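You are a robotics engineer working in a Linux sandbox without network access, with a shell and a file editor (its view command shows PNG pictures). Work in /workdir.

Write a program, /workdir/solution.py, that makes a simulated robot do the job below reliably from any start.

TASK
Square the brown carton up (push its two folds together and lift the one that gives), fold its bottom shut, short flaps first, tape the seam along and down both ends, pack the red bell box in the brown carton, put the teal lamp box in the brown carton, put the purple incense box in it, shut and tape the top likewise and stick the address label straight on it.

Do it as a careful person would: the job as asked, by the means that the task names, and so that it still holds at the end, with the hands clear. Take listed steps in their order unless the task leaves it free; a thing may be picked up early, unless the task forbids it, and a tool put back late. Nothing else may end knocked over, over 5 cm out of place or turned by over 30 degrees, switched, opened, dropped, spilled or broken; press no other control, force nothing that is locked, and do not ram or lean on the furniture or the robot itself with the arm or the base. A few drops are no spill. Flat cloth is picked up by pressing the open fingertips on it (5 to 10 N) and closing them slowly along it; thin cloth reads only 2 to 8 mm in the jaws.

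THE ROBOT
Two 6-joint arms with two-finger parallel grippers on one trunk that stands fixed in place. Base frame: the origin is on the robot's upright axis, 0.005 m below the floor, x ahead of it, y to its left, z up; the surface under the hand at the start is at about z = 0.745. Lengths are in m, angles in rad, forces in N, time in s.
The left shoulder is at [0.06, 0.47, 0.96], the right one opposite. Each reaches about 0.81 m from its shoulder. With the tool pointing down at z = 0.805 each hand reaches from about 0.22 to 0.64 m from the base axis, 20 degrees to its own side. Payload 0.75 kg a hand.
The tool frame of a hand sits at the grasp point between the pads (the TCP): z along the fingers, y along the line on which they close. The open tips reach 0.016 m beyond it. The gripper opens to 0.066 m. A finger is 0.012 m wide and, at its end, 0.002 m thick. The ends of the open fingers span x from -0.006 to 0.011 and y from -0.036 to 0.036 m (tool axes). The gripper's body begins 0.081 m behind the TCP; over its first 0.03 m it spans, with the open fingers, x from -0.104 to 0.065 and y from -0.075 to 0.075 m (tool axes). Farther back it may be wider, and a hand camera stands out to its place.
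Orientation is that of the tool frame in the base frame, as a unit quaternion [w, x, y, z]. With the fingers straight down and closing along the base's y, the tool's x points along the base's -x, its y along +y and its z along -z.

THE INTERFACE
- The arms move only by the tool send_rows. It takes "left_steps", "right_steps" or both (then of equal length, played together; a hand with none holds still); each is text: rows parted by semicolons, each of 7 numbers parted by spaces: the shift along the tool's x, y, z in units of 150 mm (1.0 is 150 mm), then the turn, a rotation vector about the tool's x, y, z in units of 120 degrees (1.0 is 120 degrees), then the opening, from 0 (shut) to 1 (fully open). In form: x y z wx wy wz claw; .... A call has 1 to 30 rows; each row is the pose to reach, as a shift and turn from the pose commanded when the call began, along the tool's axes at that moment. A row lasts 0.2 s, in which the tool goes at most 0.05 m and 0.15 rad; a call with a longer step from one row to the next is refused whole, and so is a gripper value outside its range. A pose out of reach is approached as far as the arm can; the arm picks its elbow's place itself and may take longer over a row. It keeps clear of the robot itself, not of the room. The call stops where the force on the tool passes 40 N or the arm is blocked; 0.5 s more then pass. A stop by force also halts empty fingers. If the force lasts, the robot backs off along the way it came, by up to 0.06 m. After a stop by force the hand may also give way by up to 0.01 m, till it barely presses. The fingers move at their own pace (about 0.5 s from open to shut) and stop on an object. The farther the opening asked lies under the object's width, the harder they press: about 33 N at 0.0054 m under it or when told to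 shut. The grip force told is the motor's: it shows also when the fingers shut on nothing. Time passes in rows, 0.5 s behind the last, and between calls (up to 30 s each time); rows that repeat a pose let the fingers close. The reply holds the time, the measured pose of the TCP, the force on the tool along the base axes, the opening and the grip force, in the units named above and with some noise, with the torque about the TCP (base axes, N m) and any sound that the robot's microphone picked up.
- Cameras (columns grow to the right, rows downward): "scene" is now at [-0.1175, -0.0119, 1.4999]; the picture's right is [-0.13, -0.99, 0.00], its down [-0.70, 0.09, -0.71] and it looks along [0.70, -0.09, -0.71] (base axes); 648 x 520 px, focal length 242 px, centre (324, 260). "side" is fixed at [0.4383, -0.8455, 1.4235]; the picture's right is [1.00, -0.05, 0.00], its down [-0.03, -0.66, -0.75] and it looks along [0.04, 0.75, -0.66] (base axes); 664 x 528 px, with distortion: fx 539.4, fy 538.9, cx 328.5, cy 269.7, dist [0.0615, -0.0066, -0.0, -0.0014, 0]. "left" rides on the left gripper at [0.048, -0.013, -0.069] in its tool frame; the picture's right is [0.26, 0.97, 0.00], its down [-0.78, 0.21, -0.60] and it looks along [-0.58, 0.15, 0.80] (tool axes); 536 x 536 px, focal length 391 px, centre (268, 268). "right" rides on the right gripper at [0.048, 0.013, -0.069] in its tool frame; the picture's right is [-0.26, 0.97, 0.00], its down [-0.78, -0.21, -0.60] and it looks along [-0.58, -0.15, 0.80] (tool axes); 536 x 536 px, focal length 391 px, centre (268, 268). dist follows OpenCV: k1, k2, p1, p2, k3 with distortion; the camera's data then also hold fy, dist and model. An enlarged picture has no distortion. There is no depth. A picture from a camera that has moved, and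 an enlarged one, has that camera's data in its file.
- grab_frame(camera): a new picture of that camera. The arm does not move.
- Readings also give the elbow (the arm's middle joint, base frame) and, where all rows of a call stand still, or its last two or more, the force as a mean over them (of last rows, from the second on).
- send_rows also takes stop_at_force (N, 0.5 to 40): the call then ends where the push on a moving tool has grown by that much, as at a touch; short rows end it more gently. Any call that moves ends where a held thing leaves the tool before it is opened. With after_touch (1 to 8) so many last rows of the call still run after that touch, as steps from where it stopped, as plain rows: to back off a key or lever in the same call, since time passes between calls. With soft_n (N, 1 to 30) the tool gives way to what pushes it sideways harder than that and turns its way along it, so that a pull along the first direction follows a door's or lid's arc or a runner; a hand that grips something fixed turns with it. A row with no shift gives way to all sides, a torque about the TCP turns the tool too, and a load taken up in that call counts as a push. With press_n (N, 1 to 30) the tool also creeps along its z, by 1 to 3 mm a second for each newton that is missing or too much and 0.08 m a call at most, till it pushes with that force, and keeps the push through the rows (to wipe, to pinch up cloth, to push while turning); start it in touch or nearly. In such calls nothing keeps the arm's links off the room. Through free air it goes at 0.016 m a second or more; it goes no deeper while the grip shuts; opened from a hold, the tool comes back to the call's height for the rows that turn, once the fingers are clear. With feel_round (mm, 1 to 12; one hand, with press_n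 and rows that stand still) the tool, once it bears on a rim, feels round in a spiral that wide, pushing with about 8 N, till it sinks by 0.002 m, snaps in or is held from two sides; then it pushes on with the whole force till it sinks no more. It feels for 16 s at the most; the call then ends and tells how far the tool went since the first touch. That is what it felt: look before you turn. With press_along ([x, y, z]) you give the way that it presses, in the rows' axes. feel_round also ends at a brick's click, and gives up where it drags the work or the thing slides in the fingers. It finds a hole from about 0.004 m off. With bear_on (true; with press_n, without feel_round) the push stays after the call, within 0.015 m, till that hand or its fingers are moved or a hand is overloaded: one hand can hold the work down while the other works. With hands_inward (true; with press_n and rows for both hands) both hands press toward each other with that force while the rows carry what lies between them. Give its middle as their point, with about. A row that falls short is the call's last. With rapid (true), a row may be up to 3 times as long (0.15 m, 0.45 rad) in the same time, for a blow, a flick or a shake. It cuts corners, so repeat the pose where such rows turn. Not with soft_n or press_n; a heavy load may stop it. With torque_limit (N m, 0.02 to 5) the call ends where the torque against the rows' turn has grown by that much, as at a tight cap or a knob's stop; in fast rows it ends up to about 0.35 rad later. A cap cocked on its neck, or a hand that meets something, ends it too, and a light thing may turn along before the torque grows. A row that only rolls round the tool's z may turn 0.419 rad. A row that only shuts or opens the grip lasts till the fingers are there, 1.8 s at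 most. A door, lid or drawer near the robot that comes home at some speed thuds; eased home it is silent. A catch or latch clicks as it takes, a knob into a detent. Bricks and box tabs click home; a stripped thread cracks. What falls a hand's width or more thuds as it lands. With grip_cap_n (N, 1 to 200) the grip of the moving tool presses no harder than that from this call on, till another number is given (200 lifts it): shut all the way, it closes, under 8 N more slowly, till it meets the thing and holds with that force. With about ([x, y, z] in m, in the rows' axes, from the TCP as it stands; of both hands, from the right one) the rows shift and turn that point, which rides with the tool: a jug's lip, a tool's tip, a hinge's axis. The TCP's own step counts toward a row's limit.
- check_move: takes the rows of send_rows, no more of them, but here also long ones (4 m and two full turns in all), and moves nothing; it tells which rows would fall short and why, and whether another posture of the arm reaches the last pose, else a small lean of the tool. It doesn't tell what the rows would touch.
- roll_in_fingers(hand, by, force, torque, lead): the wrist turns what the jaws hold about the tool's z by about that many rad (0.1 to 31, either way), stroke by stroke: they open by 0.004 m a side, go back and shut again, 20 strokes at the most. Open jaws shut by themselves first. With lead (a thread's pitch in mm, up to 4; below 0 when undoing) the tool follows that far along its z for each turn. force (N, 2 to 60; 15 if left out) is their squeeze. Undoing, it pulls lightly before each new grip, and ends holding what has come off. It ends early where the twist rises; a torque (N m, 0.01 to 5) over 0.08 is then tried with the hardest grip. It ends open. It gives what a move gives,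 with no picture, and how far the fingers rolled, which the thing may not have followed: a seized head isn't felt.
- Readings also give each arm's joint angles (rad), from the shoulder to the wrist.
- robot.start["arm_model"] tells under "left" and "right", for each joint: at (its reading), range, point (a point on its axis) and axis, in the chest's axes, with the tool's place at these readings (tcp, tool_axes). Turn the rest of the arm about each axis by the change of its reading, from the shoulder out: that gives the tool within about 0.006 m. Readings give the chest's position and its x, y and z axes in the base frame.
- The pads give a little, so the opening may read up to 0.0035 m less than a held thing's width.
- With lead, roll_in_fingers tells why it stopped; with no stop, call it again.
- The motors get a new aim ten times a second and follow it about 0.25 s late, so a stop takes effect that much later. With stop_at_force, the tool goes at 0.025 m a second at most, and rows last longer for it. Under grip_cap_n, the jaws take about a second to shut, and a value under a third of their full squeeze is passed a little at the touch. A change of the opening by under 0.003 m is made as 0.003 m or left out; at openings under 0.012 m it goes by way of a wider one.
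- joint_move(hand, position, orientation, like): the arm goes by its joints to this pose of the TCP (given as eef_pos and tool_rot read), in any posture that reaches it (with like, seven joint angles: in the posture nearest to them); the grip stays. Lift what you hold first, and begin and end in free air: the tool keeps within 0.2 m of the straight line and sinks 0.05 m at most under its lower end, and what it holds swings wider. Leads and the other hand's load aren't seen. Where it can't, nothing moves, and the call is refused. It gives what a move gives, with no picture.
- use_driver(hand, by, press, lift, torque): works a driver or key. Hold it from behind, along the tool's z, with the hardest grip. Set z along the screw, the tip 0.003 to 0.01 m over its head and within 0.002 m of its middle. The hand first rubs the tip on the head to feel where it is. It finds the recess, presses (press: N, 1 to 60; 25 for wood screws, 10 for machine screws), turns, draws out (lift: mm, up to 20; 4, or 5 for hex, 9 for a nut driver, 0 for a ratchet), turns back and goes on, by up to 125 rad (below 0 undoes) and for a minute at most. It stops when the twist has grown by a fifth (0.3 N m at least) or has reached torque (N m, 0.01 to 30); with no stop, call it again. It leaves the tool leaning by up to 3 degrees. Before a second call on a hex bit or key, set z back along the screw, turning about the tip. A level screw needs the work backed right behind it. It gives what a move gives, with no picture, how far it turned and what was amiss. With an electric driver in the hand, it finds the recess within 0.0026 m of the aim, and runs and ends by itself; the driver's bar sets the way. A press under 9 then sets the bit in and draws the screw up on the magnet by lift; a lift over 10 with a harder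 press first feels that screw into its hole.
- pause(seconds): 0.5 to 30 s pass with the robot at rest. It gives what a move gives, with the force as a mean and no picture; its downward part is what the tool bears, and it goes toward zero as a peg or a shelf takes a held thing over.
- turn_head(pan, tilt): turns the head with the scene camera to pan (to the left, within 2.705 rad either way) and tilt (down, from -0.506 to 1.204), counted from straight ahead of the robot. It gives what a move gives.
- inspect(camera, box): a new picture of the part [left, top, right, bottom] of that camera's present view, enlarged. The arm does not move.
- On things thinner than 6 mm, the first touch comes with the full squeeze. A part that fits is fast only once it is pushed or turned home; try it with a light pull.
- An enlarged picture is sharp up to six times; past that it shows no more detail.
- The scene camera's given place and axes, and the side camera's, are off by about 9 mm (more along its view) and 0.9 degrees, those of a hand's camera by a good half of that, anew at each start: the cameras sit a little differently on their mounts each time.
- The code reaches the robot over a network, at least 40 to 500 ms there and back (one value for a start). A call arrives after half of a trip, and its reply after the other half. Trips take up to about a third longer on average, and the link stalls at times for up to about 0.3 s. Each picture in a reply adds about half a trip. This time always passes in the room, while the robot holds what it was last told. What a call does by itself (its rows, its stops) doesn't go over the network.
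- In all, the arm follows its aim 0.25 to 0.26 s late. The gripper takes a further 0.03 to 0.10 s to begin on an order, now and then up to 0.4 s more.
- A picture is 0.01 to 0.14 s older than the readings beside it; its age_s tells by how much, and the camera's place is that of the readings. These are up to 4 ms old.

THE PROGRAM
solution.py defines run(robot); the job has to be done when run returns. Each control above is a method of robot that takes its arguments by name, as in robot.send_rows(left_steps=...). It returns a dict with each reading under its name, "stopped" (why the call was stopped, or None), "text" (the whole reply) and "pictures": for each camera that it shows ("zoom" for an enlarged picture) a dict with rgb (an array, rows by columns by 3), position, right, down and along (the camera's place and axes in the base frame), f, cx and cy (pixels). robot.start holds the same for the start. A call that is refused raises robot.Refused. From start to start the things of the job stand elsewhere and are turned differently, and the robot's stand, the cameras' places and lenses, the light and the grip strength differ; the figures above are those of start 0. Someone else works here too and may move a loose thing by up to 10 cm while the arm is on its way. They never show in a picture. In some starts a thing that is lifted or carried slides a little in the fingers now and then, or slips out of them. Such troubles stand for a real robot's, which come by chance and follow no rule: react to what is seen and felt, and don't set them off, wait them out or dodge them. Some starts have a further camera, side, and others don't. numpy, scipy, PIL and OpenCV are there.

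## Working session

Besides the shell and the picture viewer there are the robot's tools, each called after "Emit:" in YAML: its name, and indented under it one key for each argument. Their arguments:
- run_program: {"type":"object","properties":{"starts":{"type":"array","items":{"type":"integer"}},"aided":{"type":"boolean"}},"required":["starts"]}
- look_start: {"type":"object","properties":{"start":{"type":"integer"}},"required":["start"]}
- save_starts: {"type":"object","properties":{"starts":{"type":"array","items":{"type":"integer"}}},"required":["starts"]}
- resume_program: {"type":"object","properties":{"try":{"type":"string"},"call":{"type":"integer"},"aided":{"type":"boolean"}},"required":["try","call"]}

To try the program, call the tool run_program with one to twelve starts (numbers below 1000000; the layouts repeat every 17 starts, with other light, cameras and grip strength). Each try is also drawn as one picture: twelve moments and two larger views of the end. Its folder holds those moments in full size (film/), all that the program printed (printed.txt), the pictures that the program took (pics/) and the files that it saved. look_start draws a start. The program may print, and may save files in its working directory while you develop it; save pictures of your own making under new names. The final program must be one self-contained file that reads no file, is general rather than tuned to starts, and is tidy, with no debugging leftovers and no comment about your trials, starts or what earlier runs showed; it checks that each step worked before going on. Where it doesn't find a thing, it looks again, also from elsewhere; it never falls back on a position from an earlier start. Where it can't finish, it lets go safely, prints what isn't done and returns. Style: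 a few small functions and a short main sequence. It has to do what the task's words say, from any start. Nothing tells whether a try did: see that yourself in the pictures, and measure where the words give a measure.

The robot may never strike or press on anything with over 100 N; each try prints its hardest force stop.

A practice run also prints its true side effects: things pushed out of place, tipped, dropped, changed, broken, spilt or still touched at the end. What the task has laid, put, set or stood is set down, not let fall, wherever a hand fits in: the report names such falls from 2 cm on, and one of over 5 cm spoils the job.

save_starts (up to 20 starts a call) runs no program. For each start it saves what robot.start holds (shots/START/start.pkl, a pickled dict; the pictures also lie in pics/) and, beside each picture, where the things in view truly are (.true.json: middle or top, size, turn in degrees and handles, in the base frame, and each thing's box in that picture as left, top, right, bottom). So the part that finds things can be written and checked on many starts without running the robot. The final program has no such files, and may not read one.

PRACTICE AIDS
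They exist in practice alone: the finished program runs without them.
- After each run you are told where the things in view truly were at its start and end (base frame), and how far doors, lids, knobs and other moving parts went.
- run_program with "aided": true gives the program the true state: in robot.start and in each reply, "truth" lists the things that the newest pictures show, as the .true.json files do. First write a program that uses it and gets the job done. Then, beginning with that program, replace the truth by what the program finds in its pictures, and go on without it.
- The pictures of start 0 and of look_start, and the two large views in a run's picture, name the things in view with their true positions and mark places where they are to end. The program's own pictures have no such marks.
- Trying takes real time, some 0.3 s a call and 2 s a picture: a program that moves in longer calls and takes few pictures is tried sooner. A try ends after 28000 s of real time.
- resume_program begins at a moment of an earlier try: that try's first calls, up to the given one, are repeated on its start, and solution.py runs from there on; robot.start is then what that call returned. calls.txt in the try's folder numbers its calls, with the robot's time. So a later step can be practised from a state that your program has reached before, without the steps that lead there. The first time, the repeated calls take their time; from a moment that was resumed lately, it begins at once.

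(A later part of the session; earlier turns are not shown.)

View /workdir/pics/all_scene.png

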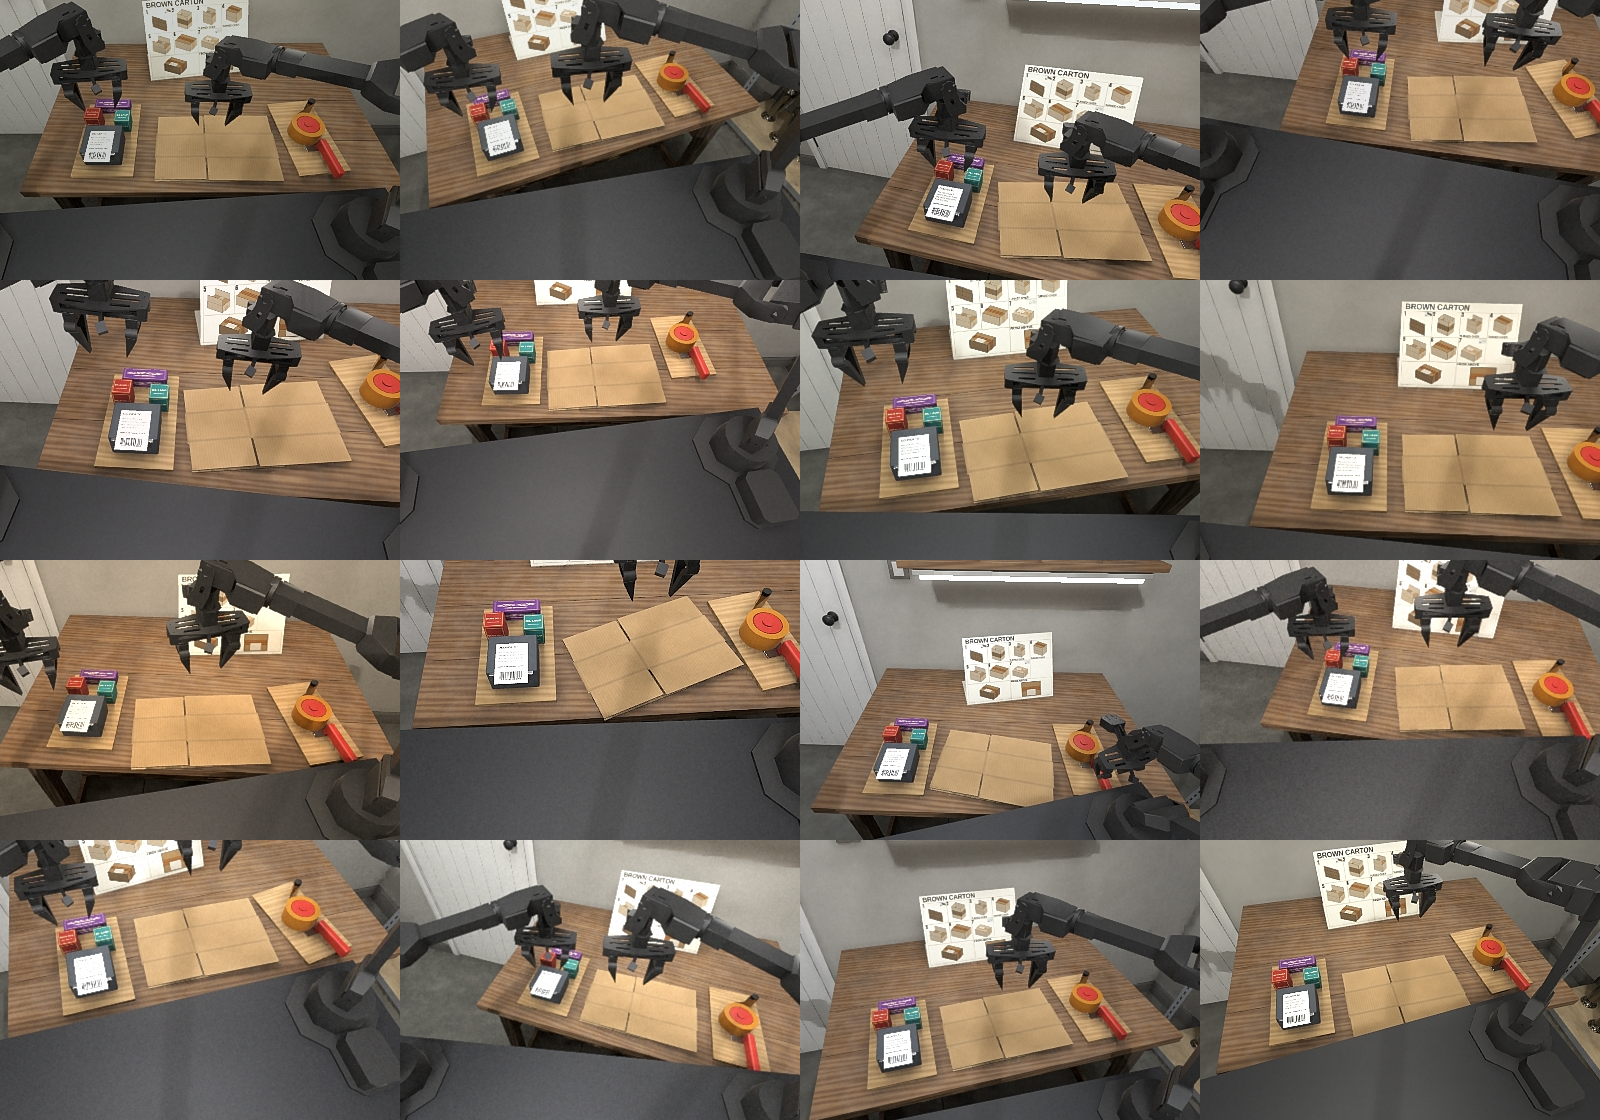

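View /workdir/pics/all_side.png

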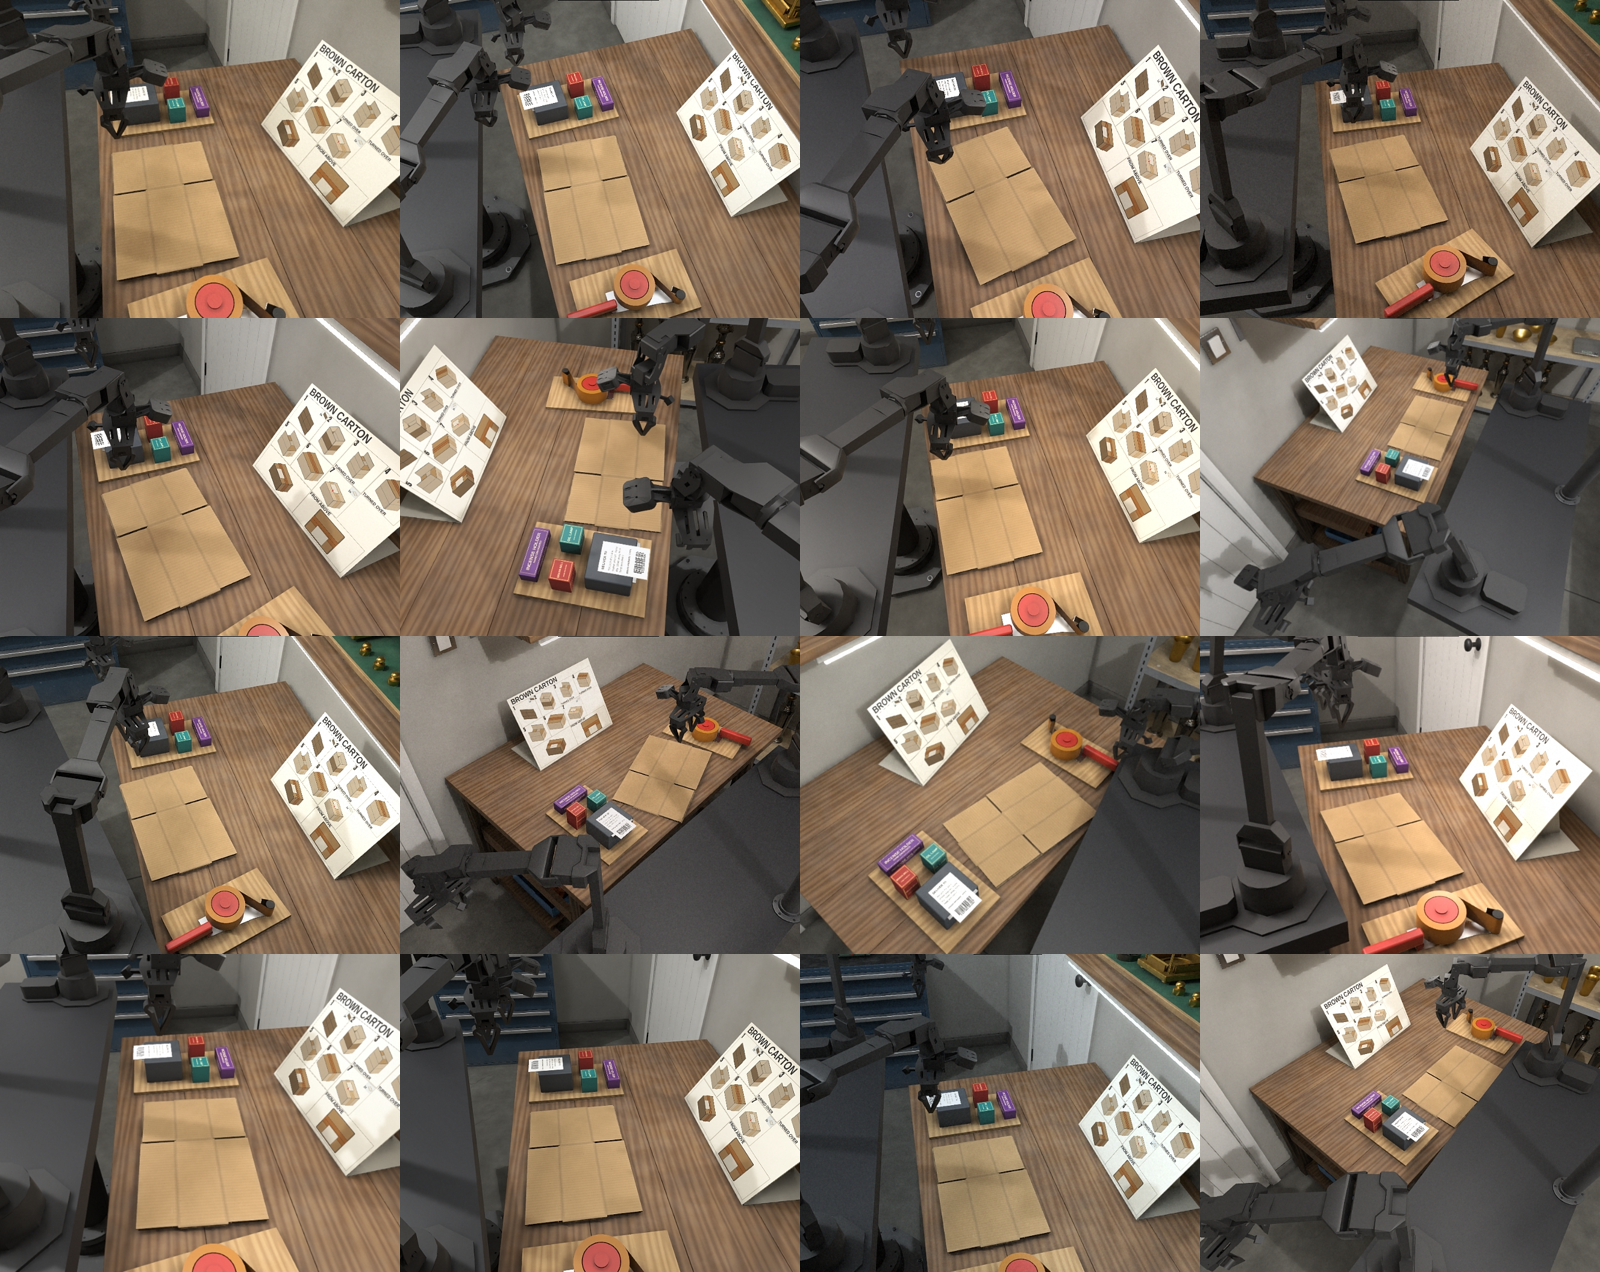

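```bash
cd /workdir; ls runs/002_start0 runs/002_start0/pics; sed -n 2,25p runs/002_start0/printed.txt | cut -c1-300; cat runs/002_start0/calls.txt; python3 -c "
from PIL import Image
import glob
for f in sorted(glob.glob('runs/002_start0/pics/*zoom.png')): print(f, Image.open(f).size)"
```

```text
runs/002_start0:
calls.txt
film
film.png
pics
printed.txt
solution.py

runs/002_start0/pics:
000_left.json
000_left.png
000_right.json
000_right.png
000_scene.json
000_scene.png
000_side.json
000_side.png
001_zoom.json
001_zoom.png
002_zoom.json
002_zoom.png
003_zoom.json
003_zoom.png
004_zoom.json
004_zoom.png
005_zoom.json
005_zoom.png
006_zoom.json
006_zoom.png
007_zoom.json
007_zoom.png
008_zoom.json
008_zoom.png
009_zoom.json
009_zoom.png
010_zoom.json
010_zoom.png
['Refused', 'start']
5.78 times; it has an f, cx and cy of its own
[{"name": "brown carton", "centre": [0.411, -0.132, 0.747], "size": [0.24, 0.101, 0.004], "yaw": -82.0, "tilt": 0, "foot_top_z": [0.745, 0.748]}, {"name": "red bell box", "centre": [0.431, 0.189, 0.794], "size": [0.05, 0.05, 0.075], "yaw": -82.0, "tilt": 0, "foot_top_z": [0.757, 0.832]}, {"name": "b
5.78 times; it has an f, cx and cy of its own
[{"name": "brown carton", "centre": [0.411, -0.132, 0.747], "size": [0.24, 0.101, 0.004], "yaw": -82.0, "tilt": 0, "foot_top_z": [0.745, 0.748]}, {"name": "red bell box", "centre": [0.431, 0.189, 0.794], "size": [0.05, 0.05, 0.075], "yaw": -82.0, "tilt": 0, "foot_top_z": [0.757, 0.832]}, {"name": "b
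5.47 times; it has an f, cx and cy of its own
[{"name": "brown carton", "centre": [0.411, -0.132, 0.747], "size": [0.24, 0.101, 0.004], "yaw": -82.0, "tilt": 0, "foot_top_z": [0.745, 0.748]}, {"name": "red bell box", "centre": [0.431, 0.189, 0.794], "size": [0.05, 0.05, 0.075], "yaw": -82.0, "tilt": 0, "foot_top_z": [0.757, 0.832]}, {"name": "b
4.63 times; it has an f, cx and cy of its own
[{"name": "brown carton", "centre": [0.411, -0.132, 0.747], "size": [0.24, 0.101, 0.004], "yaw": -82.0, "tilt": 0, "foot_top_z": [0.745, 0.748]}, {"name": "red bell box", "centre": [0.431, 0.189, 0.794], "size": [0.05, 0.05, 0.075], "yaw": -82.0, "tilt": 0, "foot_top_z": [0.757, 0.832]}, {"name": "b
1.70 times; it has an f, cx and cy of its own
[{"name": "brown carton", "centre": [0.411, -0.132, 0.747], "size": [0.24, 0.101, 0.004], "yaw": -82.0, "tilt": 0, "foot_top_z": [0.745, 0.748]}, {"name": "red bell box", "centre": [0.431, 0.189, 0.794], "size": [0.05, 0.05, 0.075], "yaw": -82.0, "tilt": 0, "foot_top_z": [0.757, 0.832]}, {"name": "b
3.78 times; it has an f, cx and cy of its own
[{"name": "brown carton", "centre": [0.411, -0.132, 0.747], "size": [0.24, 0.101, 0.004], "yaw": -82.0, "tilt": 0, "foot_top_z": [0.745, 0.748]}, {"name": "red bell box", "centre": [0.431, 0.189, 0.794], "size": [0.05, 0.05, 0.075], "yaw": -82.0, "tilt": 0, "foot_top_z": [0.757, 0.832]}, {"name": "b
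4.04 times; it has an f, cx and cy of its own
[{"name": "brown carton", "centre": [0.411, -0.132, 0.747], "size": [0.24, 0.101, 0.004], "yaw": -82.0, "tilt": 0, "foot_top_z": [0.745, 0.748]}, {"name": "red bell box", "centre": [0.431, 0.189, 0.794], "size": [0.05, 0.05, 0.075], "yaw": -82.0, "tilt": 0, "foot_top_z": [0.757, 0.832]}, {"name": "b
3.76 times; it has an f, cx and cy of its own
[{"name": "brown carton", "centre": [0.411, -0.132, 0.747], "size": [0.24, 0.101, 0.004], "yaw": -82.0, "tilt": 0, "foot_top_z": [0.745, 0.748]}, {"name": "red bell box", "centre": [0.431, 0.189, 0.794], "size": [0.05, 0.05, 0.075], "yaw": -82.0, "tilt": 0, "foot_top_z": [0.757, 0.832]}, {"name": "b
3.81 times; it has an f, cx and cy of its own
[{"name": "brown carton", "centre": [0.411, -0.132, 0.747], "size": [0.24, 0.101, 0.004], "yaw": -82.0, "tilt": 0, "foot_top_z": [0.745, 0.748]}, {"name": "red bell box", "centre": [0.431, 0.189, 0.794], "size": [0.05, 0.05, 0.075], "yaw": -82.0, "tilt": 0, "foot_top_z": [0.757, 0.832]}, {"name": "b
2.23 times; it has an f, cx and cy of its own
[{"name": "brown carton", "centre": [0.411, -0.132, 0.747], "size": [0.24, 0.101, 0.004], "yaw": -82.0, "tilt": 0, "foot_top_z": [0.745, 0.748]}, {"name": "red bell box", "centre": [0.431, 0.189, 0.794], "size": [0.05, 0.05, 0.075], "yaw": -82.0, "tilt": 0, "foot_top_z": [0.757, 0.832]}, {"name": "b
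1 0.1 s inspect
2 0.4 s inspect
3 0.7 s inspect
4 0.9 s inspect
5 1.2 s inspect
6 1.4 s inspect
7 1.7 s inspect
8 2.0 s inspect
9 2.2 s inspect
10 2.5 s inspect
runs/002_start0/pics/001_zoom.png (648, 520)
runs/002_start0/pics/002_zoom.png (648, 520)
runs/002_start0/pics/003_zoom.png (648, 520)
runs/002_start0/pics/004_zoom.png (648, 520)
runs/002_start0/pics/005_zoom.png (664, 524)
runs/002_start0/pics/006_zoom.png (664, 524)
runs/002_start0/pics/007_zoom.png (664, 524)
runs/002_start0/pics/008_zoom.png (664, 524)
runs/002_start0/pics/009_zoom.png (664, 524)
runs/002_start0/pics/010_zoom.png (664, 524)
```

```bash
cd /workdir; cat > mont.py <<'EOF'
import sys
from PIL import Image, ImageDraw
def mont(files,out,cols=3,w=None):
    ims=[Image.open(f).convert('RGB') for f in files]
    if w: ims=[i.resize((w,int(i.size[1]*w/i.size[0])),Image.LANCZOS) for i in ims]
    W=max(i.size[0] for i in ims);H=max(i.size[1] for i in ims)
    rows=(len(ims)+cols-1)//cols
    M=Image.new('RGB',(W*min(cols,len(ims)),H*rows))
    d=ImageDraw.Draw(M)
    for k,i in enumerate(ims):
        M.paste(i,((k%cols)*W,(k//cols)*H)); d.text(((k%cols)*W+3,(k//cols)*H+3),files[k].split('/')[-1],fill=(255,255,0))
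    M.save(out)
if __name__=='__main__':
    cols=int(sys.argv[1]); w=int(sys.argv[2]) or None
    mont(sys.argv[3:],'/workdir/pics/m.png',cols,w)
EOF
python3 mont.py 3 0 runs/002_start0/pics/00[1236789]_zoom.png runs/002_start0/pics/010_zoom.png
```

```text
(no output)
```

View /workdir/pics/m.png

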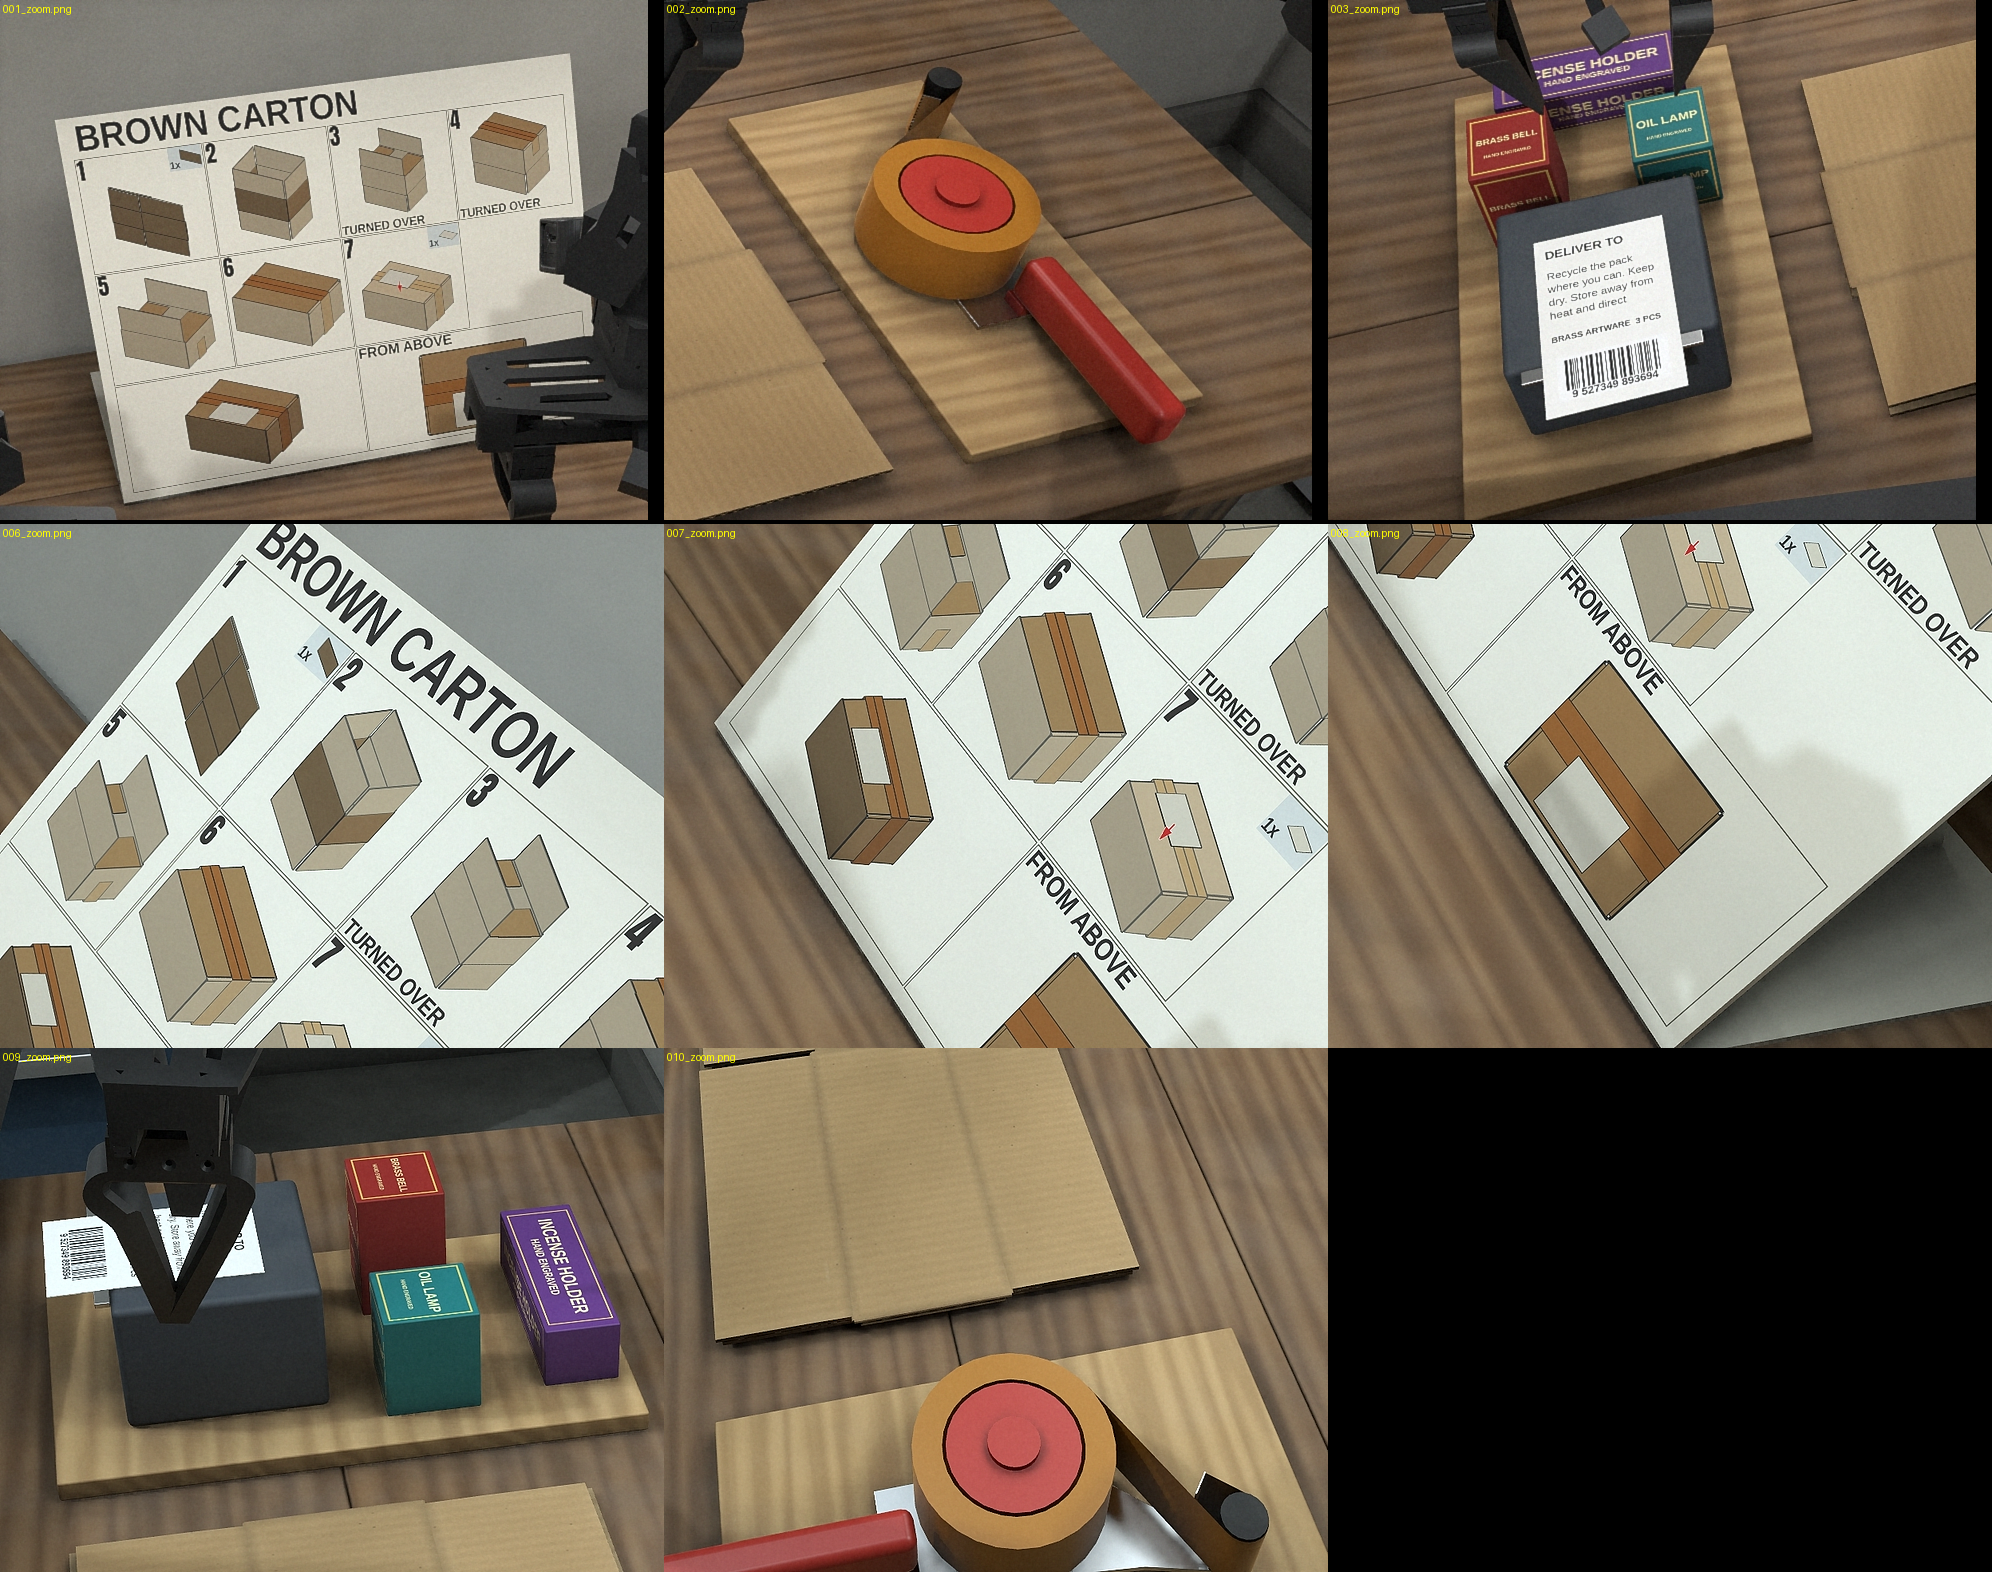

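View /workdir/runs/002_start0/film.png

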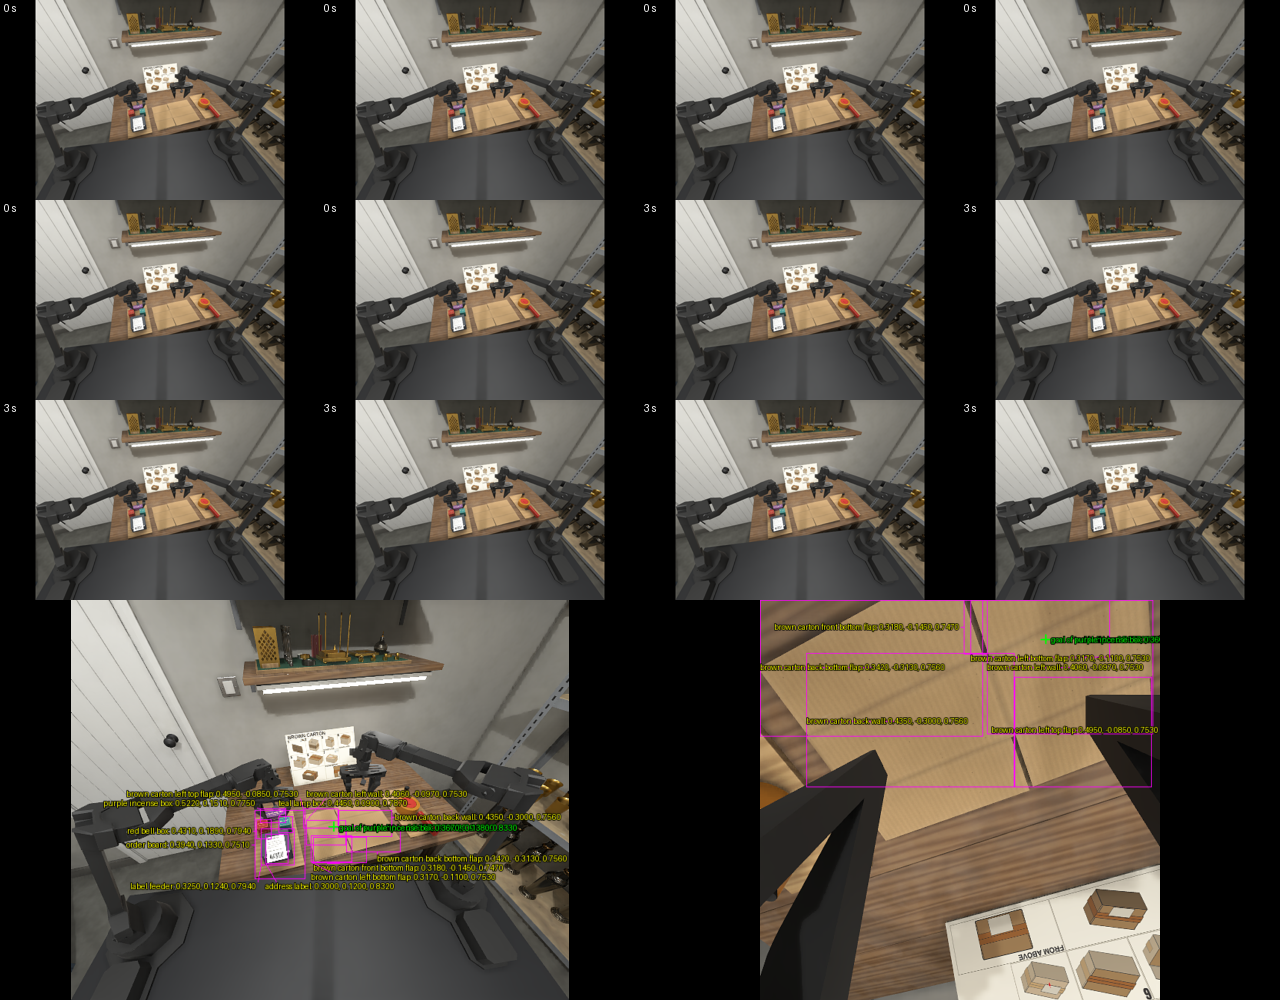

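```bash
cd /workdir; python3 -c "
import json,glob
for s in [8,11,16]:
    th={}
    for f in sorted(glob.glob(f'shots/{s}/pics/*.true.json')):
        for t in json.load(open(f))['things']:
            th[t['name']]=t
    for n,t in th.items():
        if 'tape' in n: print(s,t)
names=set()
for f in sorted(glob.glob(f'shots/*/pics/*.true.json')):
    for t in json.load(open(f))['things']: names.add(t['name'])
print(names)
import pickle
for s in range(17):
    d=pickle.load(open(f'shots/{s}/start.pkl','rb'))
    p=d['pictures']
    print(s,d['left_eef_pos'],d['right_eef_pos'],d['left_tool_rot'],d['right_tool_rot'],d['chest position'],d['head pan, tilt'],p['scene']['position'],p['scene']['f'],p['left']['f'],p['right']['f'],[k for k in p['scene'] if k not in ('rgb','position','right','down','along','f','cx','cy','age_s')],[k for k in p['left'] if k not in ('rgb','position','right','down','along','f','cx','cy','age_s')])
"; pip list 2>/dev/null
```

```text
8 {'name': 'red tape gun', 'centre': [0.454, -0.563, 0.778], 'size': [0.307, 0.125, 0.058], 'yaw': 4.0, 'tilt': 0, 'foot_top_z': [0.749, 0.807], 'handles': [[0.362, -0.587, 0.778]], 'box': [376, 81, 463, 123]}
11 {'name': 'red tape gun', 'centre': [0.331, -0.532, 0.789], 'size': [0.307, 0.125, 0.058], 'yaw': -14.0, 'tilt': 0, 'foot_top_z': [0.76, 0.818], 'handles': [[0.237, -0.527, 0.789]], 'box': [412, 129, 530, 225]}
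11 {'name': 'tape gun board', 'centre': [0.351, -0.54, 0.754], 'size': [0.17, 0.32, 0.012], 'yaw': -103.0, 'tilt': 0, 'foot_top_z': [0.748, 0.76], 'box': [365, 136, 534, 256]}
16 {'name': 'red tape gun', 'centre': [0.357, -0.65, 0.78], 'size': [0.307, 0.125, 0.058], 'yaw': 0.0, 'tilt': 0, 'foot_top_z': [0.751, 0.809], 'handles': [[0.264, -0.667, 0.78]], 'box': [442, 89, 537, 149]}
{'order board', 'brown carton back top flap', 'red bell box', 'purple incense box', 'brown carton', 'brown carton front bottom flap', 'brown carton left wall', 'brown carton back wall', 'brown carton back bottom flap', 'tape gun board', 'address label', 'brown carton left top flap', 'label feeder', 'red tape gun', 'brown carton right top flap', 'brown carton front top flap', 'brown carton right bottom flap', 'brown carton right wall', 'brown carton left bottom flap', 'brown carton inside', 'teal lamp box'}
0 [0.3409, 0.0957, 0.9882] [0.3629, -0.2086, 1.0374] [-0.004, 0.001, 1.0, 0.006] [-0.004, -0.002, 1.0, -0.003] [-0.0001, -0.0001, 0.96] [-0.133, 0.787] [-0.1175 -0.0119  1.4999] 242.3 391.3 391.3 [] []
1 [0.3295, 0.1314, 1.0579] [0.3252, -0.1393, 0.9886] [-0.003, 0.0, 1.0, 0.004] [-0.004, -0.001, 1.0, -0.005] [-0.0001, -0.0, 0.96] [-0.065, 0.932] [-0.1258 -0.0053  1.4874] 266.5 391.3 391.3 [] []
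2 [0.3256, 0.1399, 1.0207] [0.2663, -0.115, 1.0723] [-0.004, 0.001, 1.0, 0.005] [-0.003, -0.001, 1.0, -0.005] [-0.0003, 0.0001, 0.9599] [-0.173, 0.967] [-0.1293 -0.0135  1.4845] 259.7 391.3 391.3 [] []
3 [0.3213, 0.15, 1.0658] [0.3318, -0.1227, 0.9937] [-0.003, -0.001, 1.0, 0.005] [-0.004, -0.001, 1.0, -0.005] [-0.0001, -0.0001, 0.96] [0.164, 0.703] [-0.1137  0.0155  1.5075] 288.6 391.3 391.3 [] []
4 [0.3322, 0.1242, 1.0222] [0.3645, -0.2058, 1.0281] [-0.004, -0.001, 1.0, 0.006] [-0.004, -0.002, 1.0, -0.005] [-0.0001, 0.0001, 0.96] [0.18, 1.073] [-0.1371  0.0126  1.4766] 257.2 391.3 391.3 [] []
5 [0.3033, 0.1822, 1.103] [0.3432, -0.085, 0.9923] [-0.005, 0.001, 1.0, 0.004] [-0.004, 0.0, 1.0, -0.007] [0.0001, 0.0001, 0.9601] [0.133, 0.939] [-0.1269  0.0106  1.4868] 324.3 391.3 391.3 [] []
6 [0.3195, 0.154, 1.0206] [0.3837, -0.1652, 0.9815] [-0.003, -0.001, 1.0, 0.004] [-0.004, -0.001, 1.0, -0.005] [-0.0001, 0.0001, 0.96] [-0.14, 1.068] [-0.1362 -0.01    1.477 ] 247.0 391.3 391.3 [] []
7 [0.3045, 0.1833, 1.1137] [0.335, -0.1157, 0.99] [-0.004, -0.001, 1.0, 0.005] [-0.003, 0.0, 1.0, -0.004] [-0.0, -0.0001, 0.9599] [0.016, 0.853] [-1.205e-01  1.300e-03  1.494e+00] 322.0 391.3 391.3 [] []
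8 [0.4135, 0.7688, 0.9754] [0.3568, -0.2184, 1.0403] [-0.007, 0.0, 1.0, -0.006] [-0.004, -0.002, 1.0, -0.003] [0.0, 0.0002, 0.96] [0.098, 0.792] [-0.1175  0.0088  1.4993] 313.8 391.3 391.3 [] []
9 [0.3648, 0.2058, 1.0449] [0.3163, -0.1604, 1.0975] [-0.004, -0.001, 1.0, 0.005] [-0.003, 0.0, 1.0, -0.004] [-0.0, -0.0001, 0.9601] [-0.175, 0.829] [-0.1204 -0.0152  1.4962] 289.7 391.3 391.3 [] []
10 [0.3429, 0.6956, 0.9789] [0.3194, -0.1533, 1.0663] [-0.014, 0.0, 1.0, -0.012] [-0.003, -0.001, 1.0, -0.004] [0.0001, -0.0001, 0.9601] [-0.026, 1.054] [-0.1345 -0.0019  1.478 ] 332.8 391.3 391.3 [] []
11 [0.1873, 0.47, 0.9135] [0.1882, -0.47, 0.914] [0.09, 0.0, 0.996, -0.001] [0.099, 0.001, 0.995, -0.001] [-0.0, 0.0001, 0.96] [-0.194, 0.703] [-0.1142 -0.0183  1.5076] 245.1 391.3 391.3 [] []
12 [0.3384, 0.1056, 1.0069] [0.3092, -0.1735, 1.074] [-0.004, 0.001, 1.0, 0.005] [-0.004, -0.001, 1.0, -0.004] [0.0, -0.0, 0.9601] [-0.03, 0.984] [-0.1294 -0.0022  1.4832] 262.2 391.3 391.3 [] []
13 [0.345, 0.0803, 1.0103] [0.3547, -0.2225, 1.0747] [-0.005, 0.001, 1.0, 0.007] [-0.005, -0.001, 1.0, -0.005] [-0.0001, -0.0, 0.96] [-0.251, 1.03] [-0.1346 -0.0186  1.4791] 301.3 391.3 391.3 [] []
14 [0.333, 0.1209, 1.0354] [0.2745, -0.094, 1.0703] [-0.004, 0.001, 1.0, 0.005] [-0.003, 0.0, 1.0, -0.006] [0.0002, -0.0, 0.9599] [0.091, 0.84] [-0.1201  0.0079  1.4951] 242.6 391.3 391.3 [] []
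15 [0.3479, 0.6892, 0.9701] [0.353, -0.2244, 1.0538] [-0.014, 0.0, 1.0, -0.011] [-0.005, 0.0, 1.0, -0.005] [0.0001, -0.0001, 0.9598] [-0.209, 0.728] [-0.1157 -0.0194  1.5054] 274.5 391.3 391.3 [] []
16 [0.3683, 0.6605, 0.9706] [0.4132, -0.2933, 1.0205] [-0.016, 0.0, 1.0, -0.009] [-0.005, 0.0, 1.0, -0.003] [-0.0001, -0.0, 0.9599] [-0.288, 0.93] [-0.129  -0.0231  1.4875] 250.0 391.3 391.3 [] []
```

```bash
cd /workdir; cat > solution.py <<'EOF'
import json, os, sys, time
import numpy as np
from scipy.spatial.transform import Rotation as Rot
def run(robot):
    print(os.getcwd(), os.listdir('.'))
    t=time.time()
    r=robot.joint_move(hand='right',position=[0.42,-0.52,0.93],orientation=[0,0,1,0])
    print(time.time()-t, r['text'], list(r.keys()), list(r.get('pictures',{}).keys()))
    t=time.time()
    r=robot.grab_frame(camera='right')
    print(time.time()-t, r['text'], list(r.keys()), list(r.get('pictures',{}).keys()))
    print([x for x in r['truth'] if 'tape' in x['name']])
    t=time.time()
    r=robot.send_rows(right_steps='-0.2 0 0 0 0 0 1;-0.4 0 0 0 0 0 1;-0.6 0 0 0 0 0 1')
    print(time.time()-t, r['text'], list(r.keys()), list(r.get('pictures',{}).keys()))
    print([x['name'] for x in r['truth']])
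    t=time.time()
    r=robot.check_move(right_steps='-0.2 0 0 0 0 0 1;-0.4 0 0 0 0 0 1;-3 0 0 0 0 0 1')
    print(time.time()-t, r['text'], list(r.keys()), list(r.get('pictures',{}).keys()))
    t=time.time()
    r=robot.pause(seconds=5)
    print(time.time()-t, r['text'], list(r.keys()), list(r.get('pictures',{}).keys()))
    t=time.time()
    r=robot.turn_head(pan=-0.4,tilt=0.95)
    print(time.time()-t, r['text'], list(r.keys()), list(r.get('pictures',{}).keys()))
    print([x['name'] for x in r['truth']])
EOF
```

```text
(no output)
```

Emit:
run_program:
  starts: [0]
  aided: true

```text
start 0: the program ran to its end; ended at 11 s after 6 calls; force stops 0; side effects: none; picture: runs/003_start0/film.png
truly, at the start (base frame, m): brown carton middle [0.411, -0.132, 0.747], turned -82.0 degrees; red bell box middle [0.431, 0.189, 0.794], turned -82.0 degrees; brown carton inside top [0.367, -0.138, 0.833], turned -82.0 degrees; teal lamp box middle [0.445, 0.09, 0.787], turned -82.0 degrees; purple incense box middle [0.522, 0.151, 0.775], turned -82.0 degrees; address label middle [0.3, 0.12, 0.832], turned -82.0 degrees; label feeder middle [0.325, 0.124, 0.794], turned -82.0 degrees; order board middle [0.394, 0.133, 0.751], turned -82.0 degrees; brown carton back bottom flap middle [0.342, -0.313, 0.756], turned to 0.0 degrees (shut 90.0, open 0.0); brown carton front bottom flap middle [0.318, -0.145, 0.747], turned to 0.0 degrees (shut 90.0, open 0.0); brown carton back wall middle [0.435, -0.3, 0.756], turned to 178.0 degrees (shut 90.0, open 0.0); brown carton left bottom flap middle [0.317, -0.11, 0.753], turned to 0.0 degrees (shut 90.0, open 0.0); brown carton left wall middle [0.406, -0.097, 0.753], turned to 2.0 degrees (shut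 90.0, open 0.0); brown carton right bottom flap middle [0.351, -0.348, 0.75], turned to -0.0 degrees (shut 90.0, open 0.0); brown carton right wall middle [0.44, -0.335, 0.75], turned to 2.0 degrees (shut 90.0, open 0.0); brown carton left top flap middle [0.495, -0.085, 0.753], turned to 0.0 degrees (shut 90.0, open 0.0)
truly, at the end (base frame, m): brown carton middle [0.411, -0.132, 0.747], turned -82.0 degrees; red bell box middle [0.431, 0.189, 0.794], turned -82.0 degrees; brown carton inside top [0.367, -0.138, 0.833], turned -82.0 degrees; teal lamp box middle [0.445, 0.09, 0.787], turned -82.0 degrees; purple incense box middle [0.522, 0.151, 0.775], turned -82.0 degrees; address label middle [0.3, 0.12, 0.832], turned -82.0 degrees; red tape gun middle [0.454, -0.555, 0.786], turned 8.0 degrees; tape gun board middle [0.49, -0.55, 0.751], turned -82.0 degrees; label feeder middle [0.325, 0.124, 0.794], turned -82.0 degrees; order board middle [0.394, 0.133, 0.751], turned -82.0 degrees; brown carton right wall middle [0.44, -0.335, 0.75], turned to 2.0 degrees (shut 90.0, open 0.0); brown carton right top flap middle [0.529, -0.322, 0.75], turned to -0.0 degrees (shut 90.0, open 0.0); brown carton back wall middle [0.435, -0.3, 0.756], turned to 178.0 degrees (shut 90.0, open 0.0); brown carton back top flap middle [0.528, -0.287, 0.756], turned to 0.0 degrees (shut 90.0, open 0.0); brown carton right bottom flap middle [0.351, -0.348, 0.75], turned to -0.0 degrees (shut 90.0, open 0.0); brown carton left wall middle [0.406, -0.097, 0.753], turned to 2.0 degrees (shut 90.0, open 0.0)
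truly, parts that move: brown carton back bottom flap turns from 90 (shut) to 0 (open) degrees: 0 at the start, 0 to 0 on the way, 0 at the end; brown carton front bottom flap turns from 90 (shut) to 0 (open) degrees: 0 at the start, 0 to 0 on the way, 0 at the end; brown carton back wall turns from 90 (shut) to 0 (open) degrees: 178 at the start, 178 to 178 on the way, 178 at the end; brown carton left bottom flap turns from 90 (shut) to 0 (open) degrees: 0 at the start, 0 to 0 on the way, 0 at the end; brown carton left wall turns from 90 (shut) to 0 (open) degrees: 2 at the start, 2 to 2 on the way, 2 at the end; brown carton right bottom flap turns from 90 (shut) to 0 (open) degrees: -0 at the start, -0 to -0 on the way, -0 at the end; brown carton right wall turns from 90 (shut) to 0 (open) degrees: 2 at the start, 2 to 2 on the way, 2 at the end; brown carton left top flap turns from 90 (shut) to 0 (open) degrees: 0 at the start, 0 to 0 on the way, 0 at the end
[0.927, 0.4, 0.0, 1.255, -0.002, 1.501, 0.925]
left_elbow: [0.1631, 0.3331, 1.213]
right_eef_pos: [0.508, -0.5193, 0.9233]
right_tool_rot: [-0.007, 0.0, 1.0, 0.0]
right_wrist_force: [-14.2, 0.8, -2.6]
right_mean force: [-14.43, 0.95, -2.09]
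right_ft_torque: [-0.07, -0.31, 0.04]
right_width: 0.0659
right_grip_force: 0.0
right_joint angles: [-0.11, 0.386, 0.0, 1.497, -0.002, 1.272, -0.11]
right_elbow: [0.227, -0.488, 1.215]
chest position: [-0.0001, -0.0001, 0.96]
chest axes: [[1.0, 0.0, 0.0], [0.0, 1.0, 0.0], [0.0, 0.0, 1.0]]
head pan, tilt: [-0.133, 0.787] ['stopped', 'text', 'time_s', 'left_eef_pos', 'left_tool_rot', 'left_wrist_force', 'left_mean force', 'left_ft_torque', 'left_width', 'left_grip_force', 'left_joint angles', 'left_elbow', 'right_eef_pos', 'right_tool_rot', 'right_wrist_force', 'right_mean force', 'right_ft_torque', 'right_width', 'right_grip_force', 'right_joint angles', 'right_elbow', 'chest position', 'chest axes', 'head pan, tilt', 'truth', 'pictures'] []
0.8367550373077393 time_s: 10.5
left_eef_pos: [0.3409, 0.0958, 0.9882]
left_tool_rot: [-0.004, 0.001, 1.0, 0.006]
left_wrist_force: [-0.7, 0.3, 0.1]
left_ft_torque: [0.09, 0.08, -0.01]
left_width: 0.0659
left_grip_force: 0.1
left_joint angles: [0.927, 0.4, 0.0, 1.255, -0.002, 1.501, 0.925]
left_elbow: [0.1631, 0.3331, 1.213]
right_eef_pos: [0.508, -0.5193, 0.9233]
right_tool_rot: [-0.007, 0.0, 1.0, 0.0]
right_wrist_force: [-13.9, 0.4, -2.4]
right_ft_torque: [-0.04, -0.35, 0.05]
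right_width: 0.0659
right_grip_force: 0.0
right_joint angles: [-0.11, 0.386, 0.0, 1.497, -0.002, 1.272, -0.11]
right_elbow: [0.227, -0.488, 1.215]
chest position: [-0.0001, -0.0001, 0.96]
chest axes: [[1.0, 0.0, 0.0], [0.0, 1.0, 0.0], [0.0, 0.0, 1.0]]
head pan, tilt: [-0.398, 0.949] ['stopped', 'text', 'time_s', 'left_eef_pos', 'left_tool_rot', 'left_wrist_force', 'left_ft_torque', 'left_width', 'left_grip_force', 'left_joint angles', 'left_elbow', 'right_eef_pos', 'right_tool_rot', 'right_wrist_force', 'right_ft_torque', 'right_width', 'right_grip_force', 'right_joint angles', 'right_elbow', 'chest position', 'chest axes', 'head pan, tilt', 'truth', 'pictures'] []
['brown carton', 'red bell box', 'brown carton inside', 'teal lamp box', 'purple incense box', 'address label', 'red tape gun', 'tape gun board', 'label feeder', 'order board', 'brown carton right wall', 'brown carton right top flap', 'brown carton back wall', 'brown carton back top flap', 'brown carton right bottom flap', 'brown carton left wall']
```

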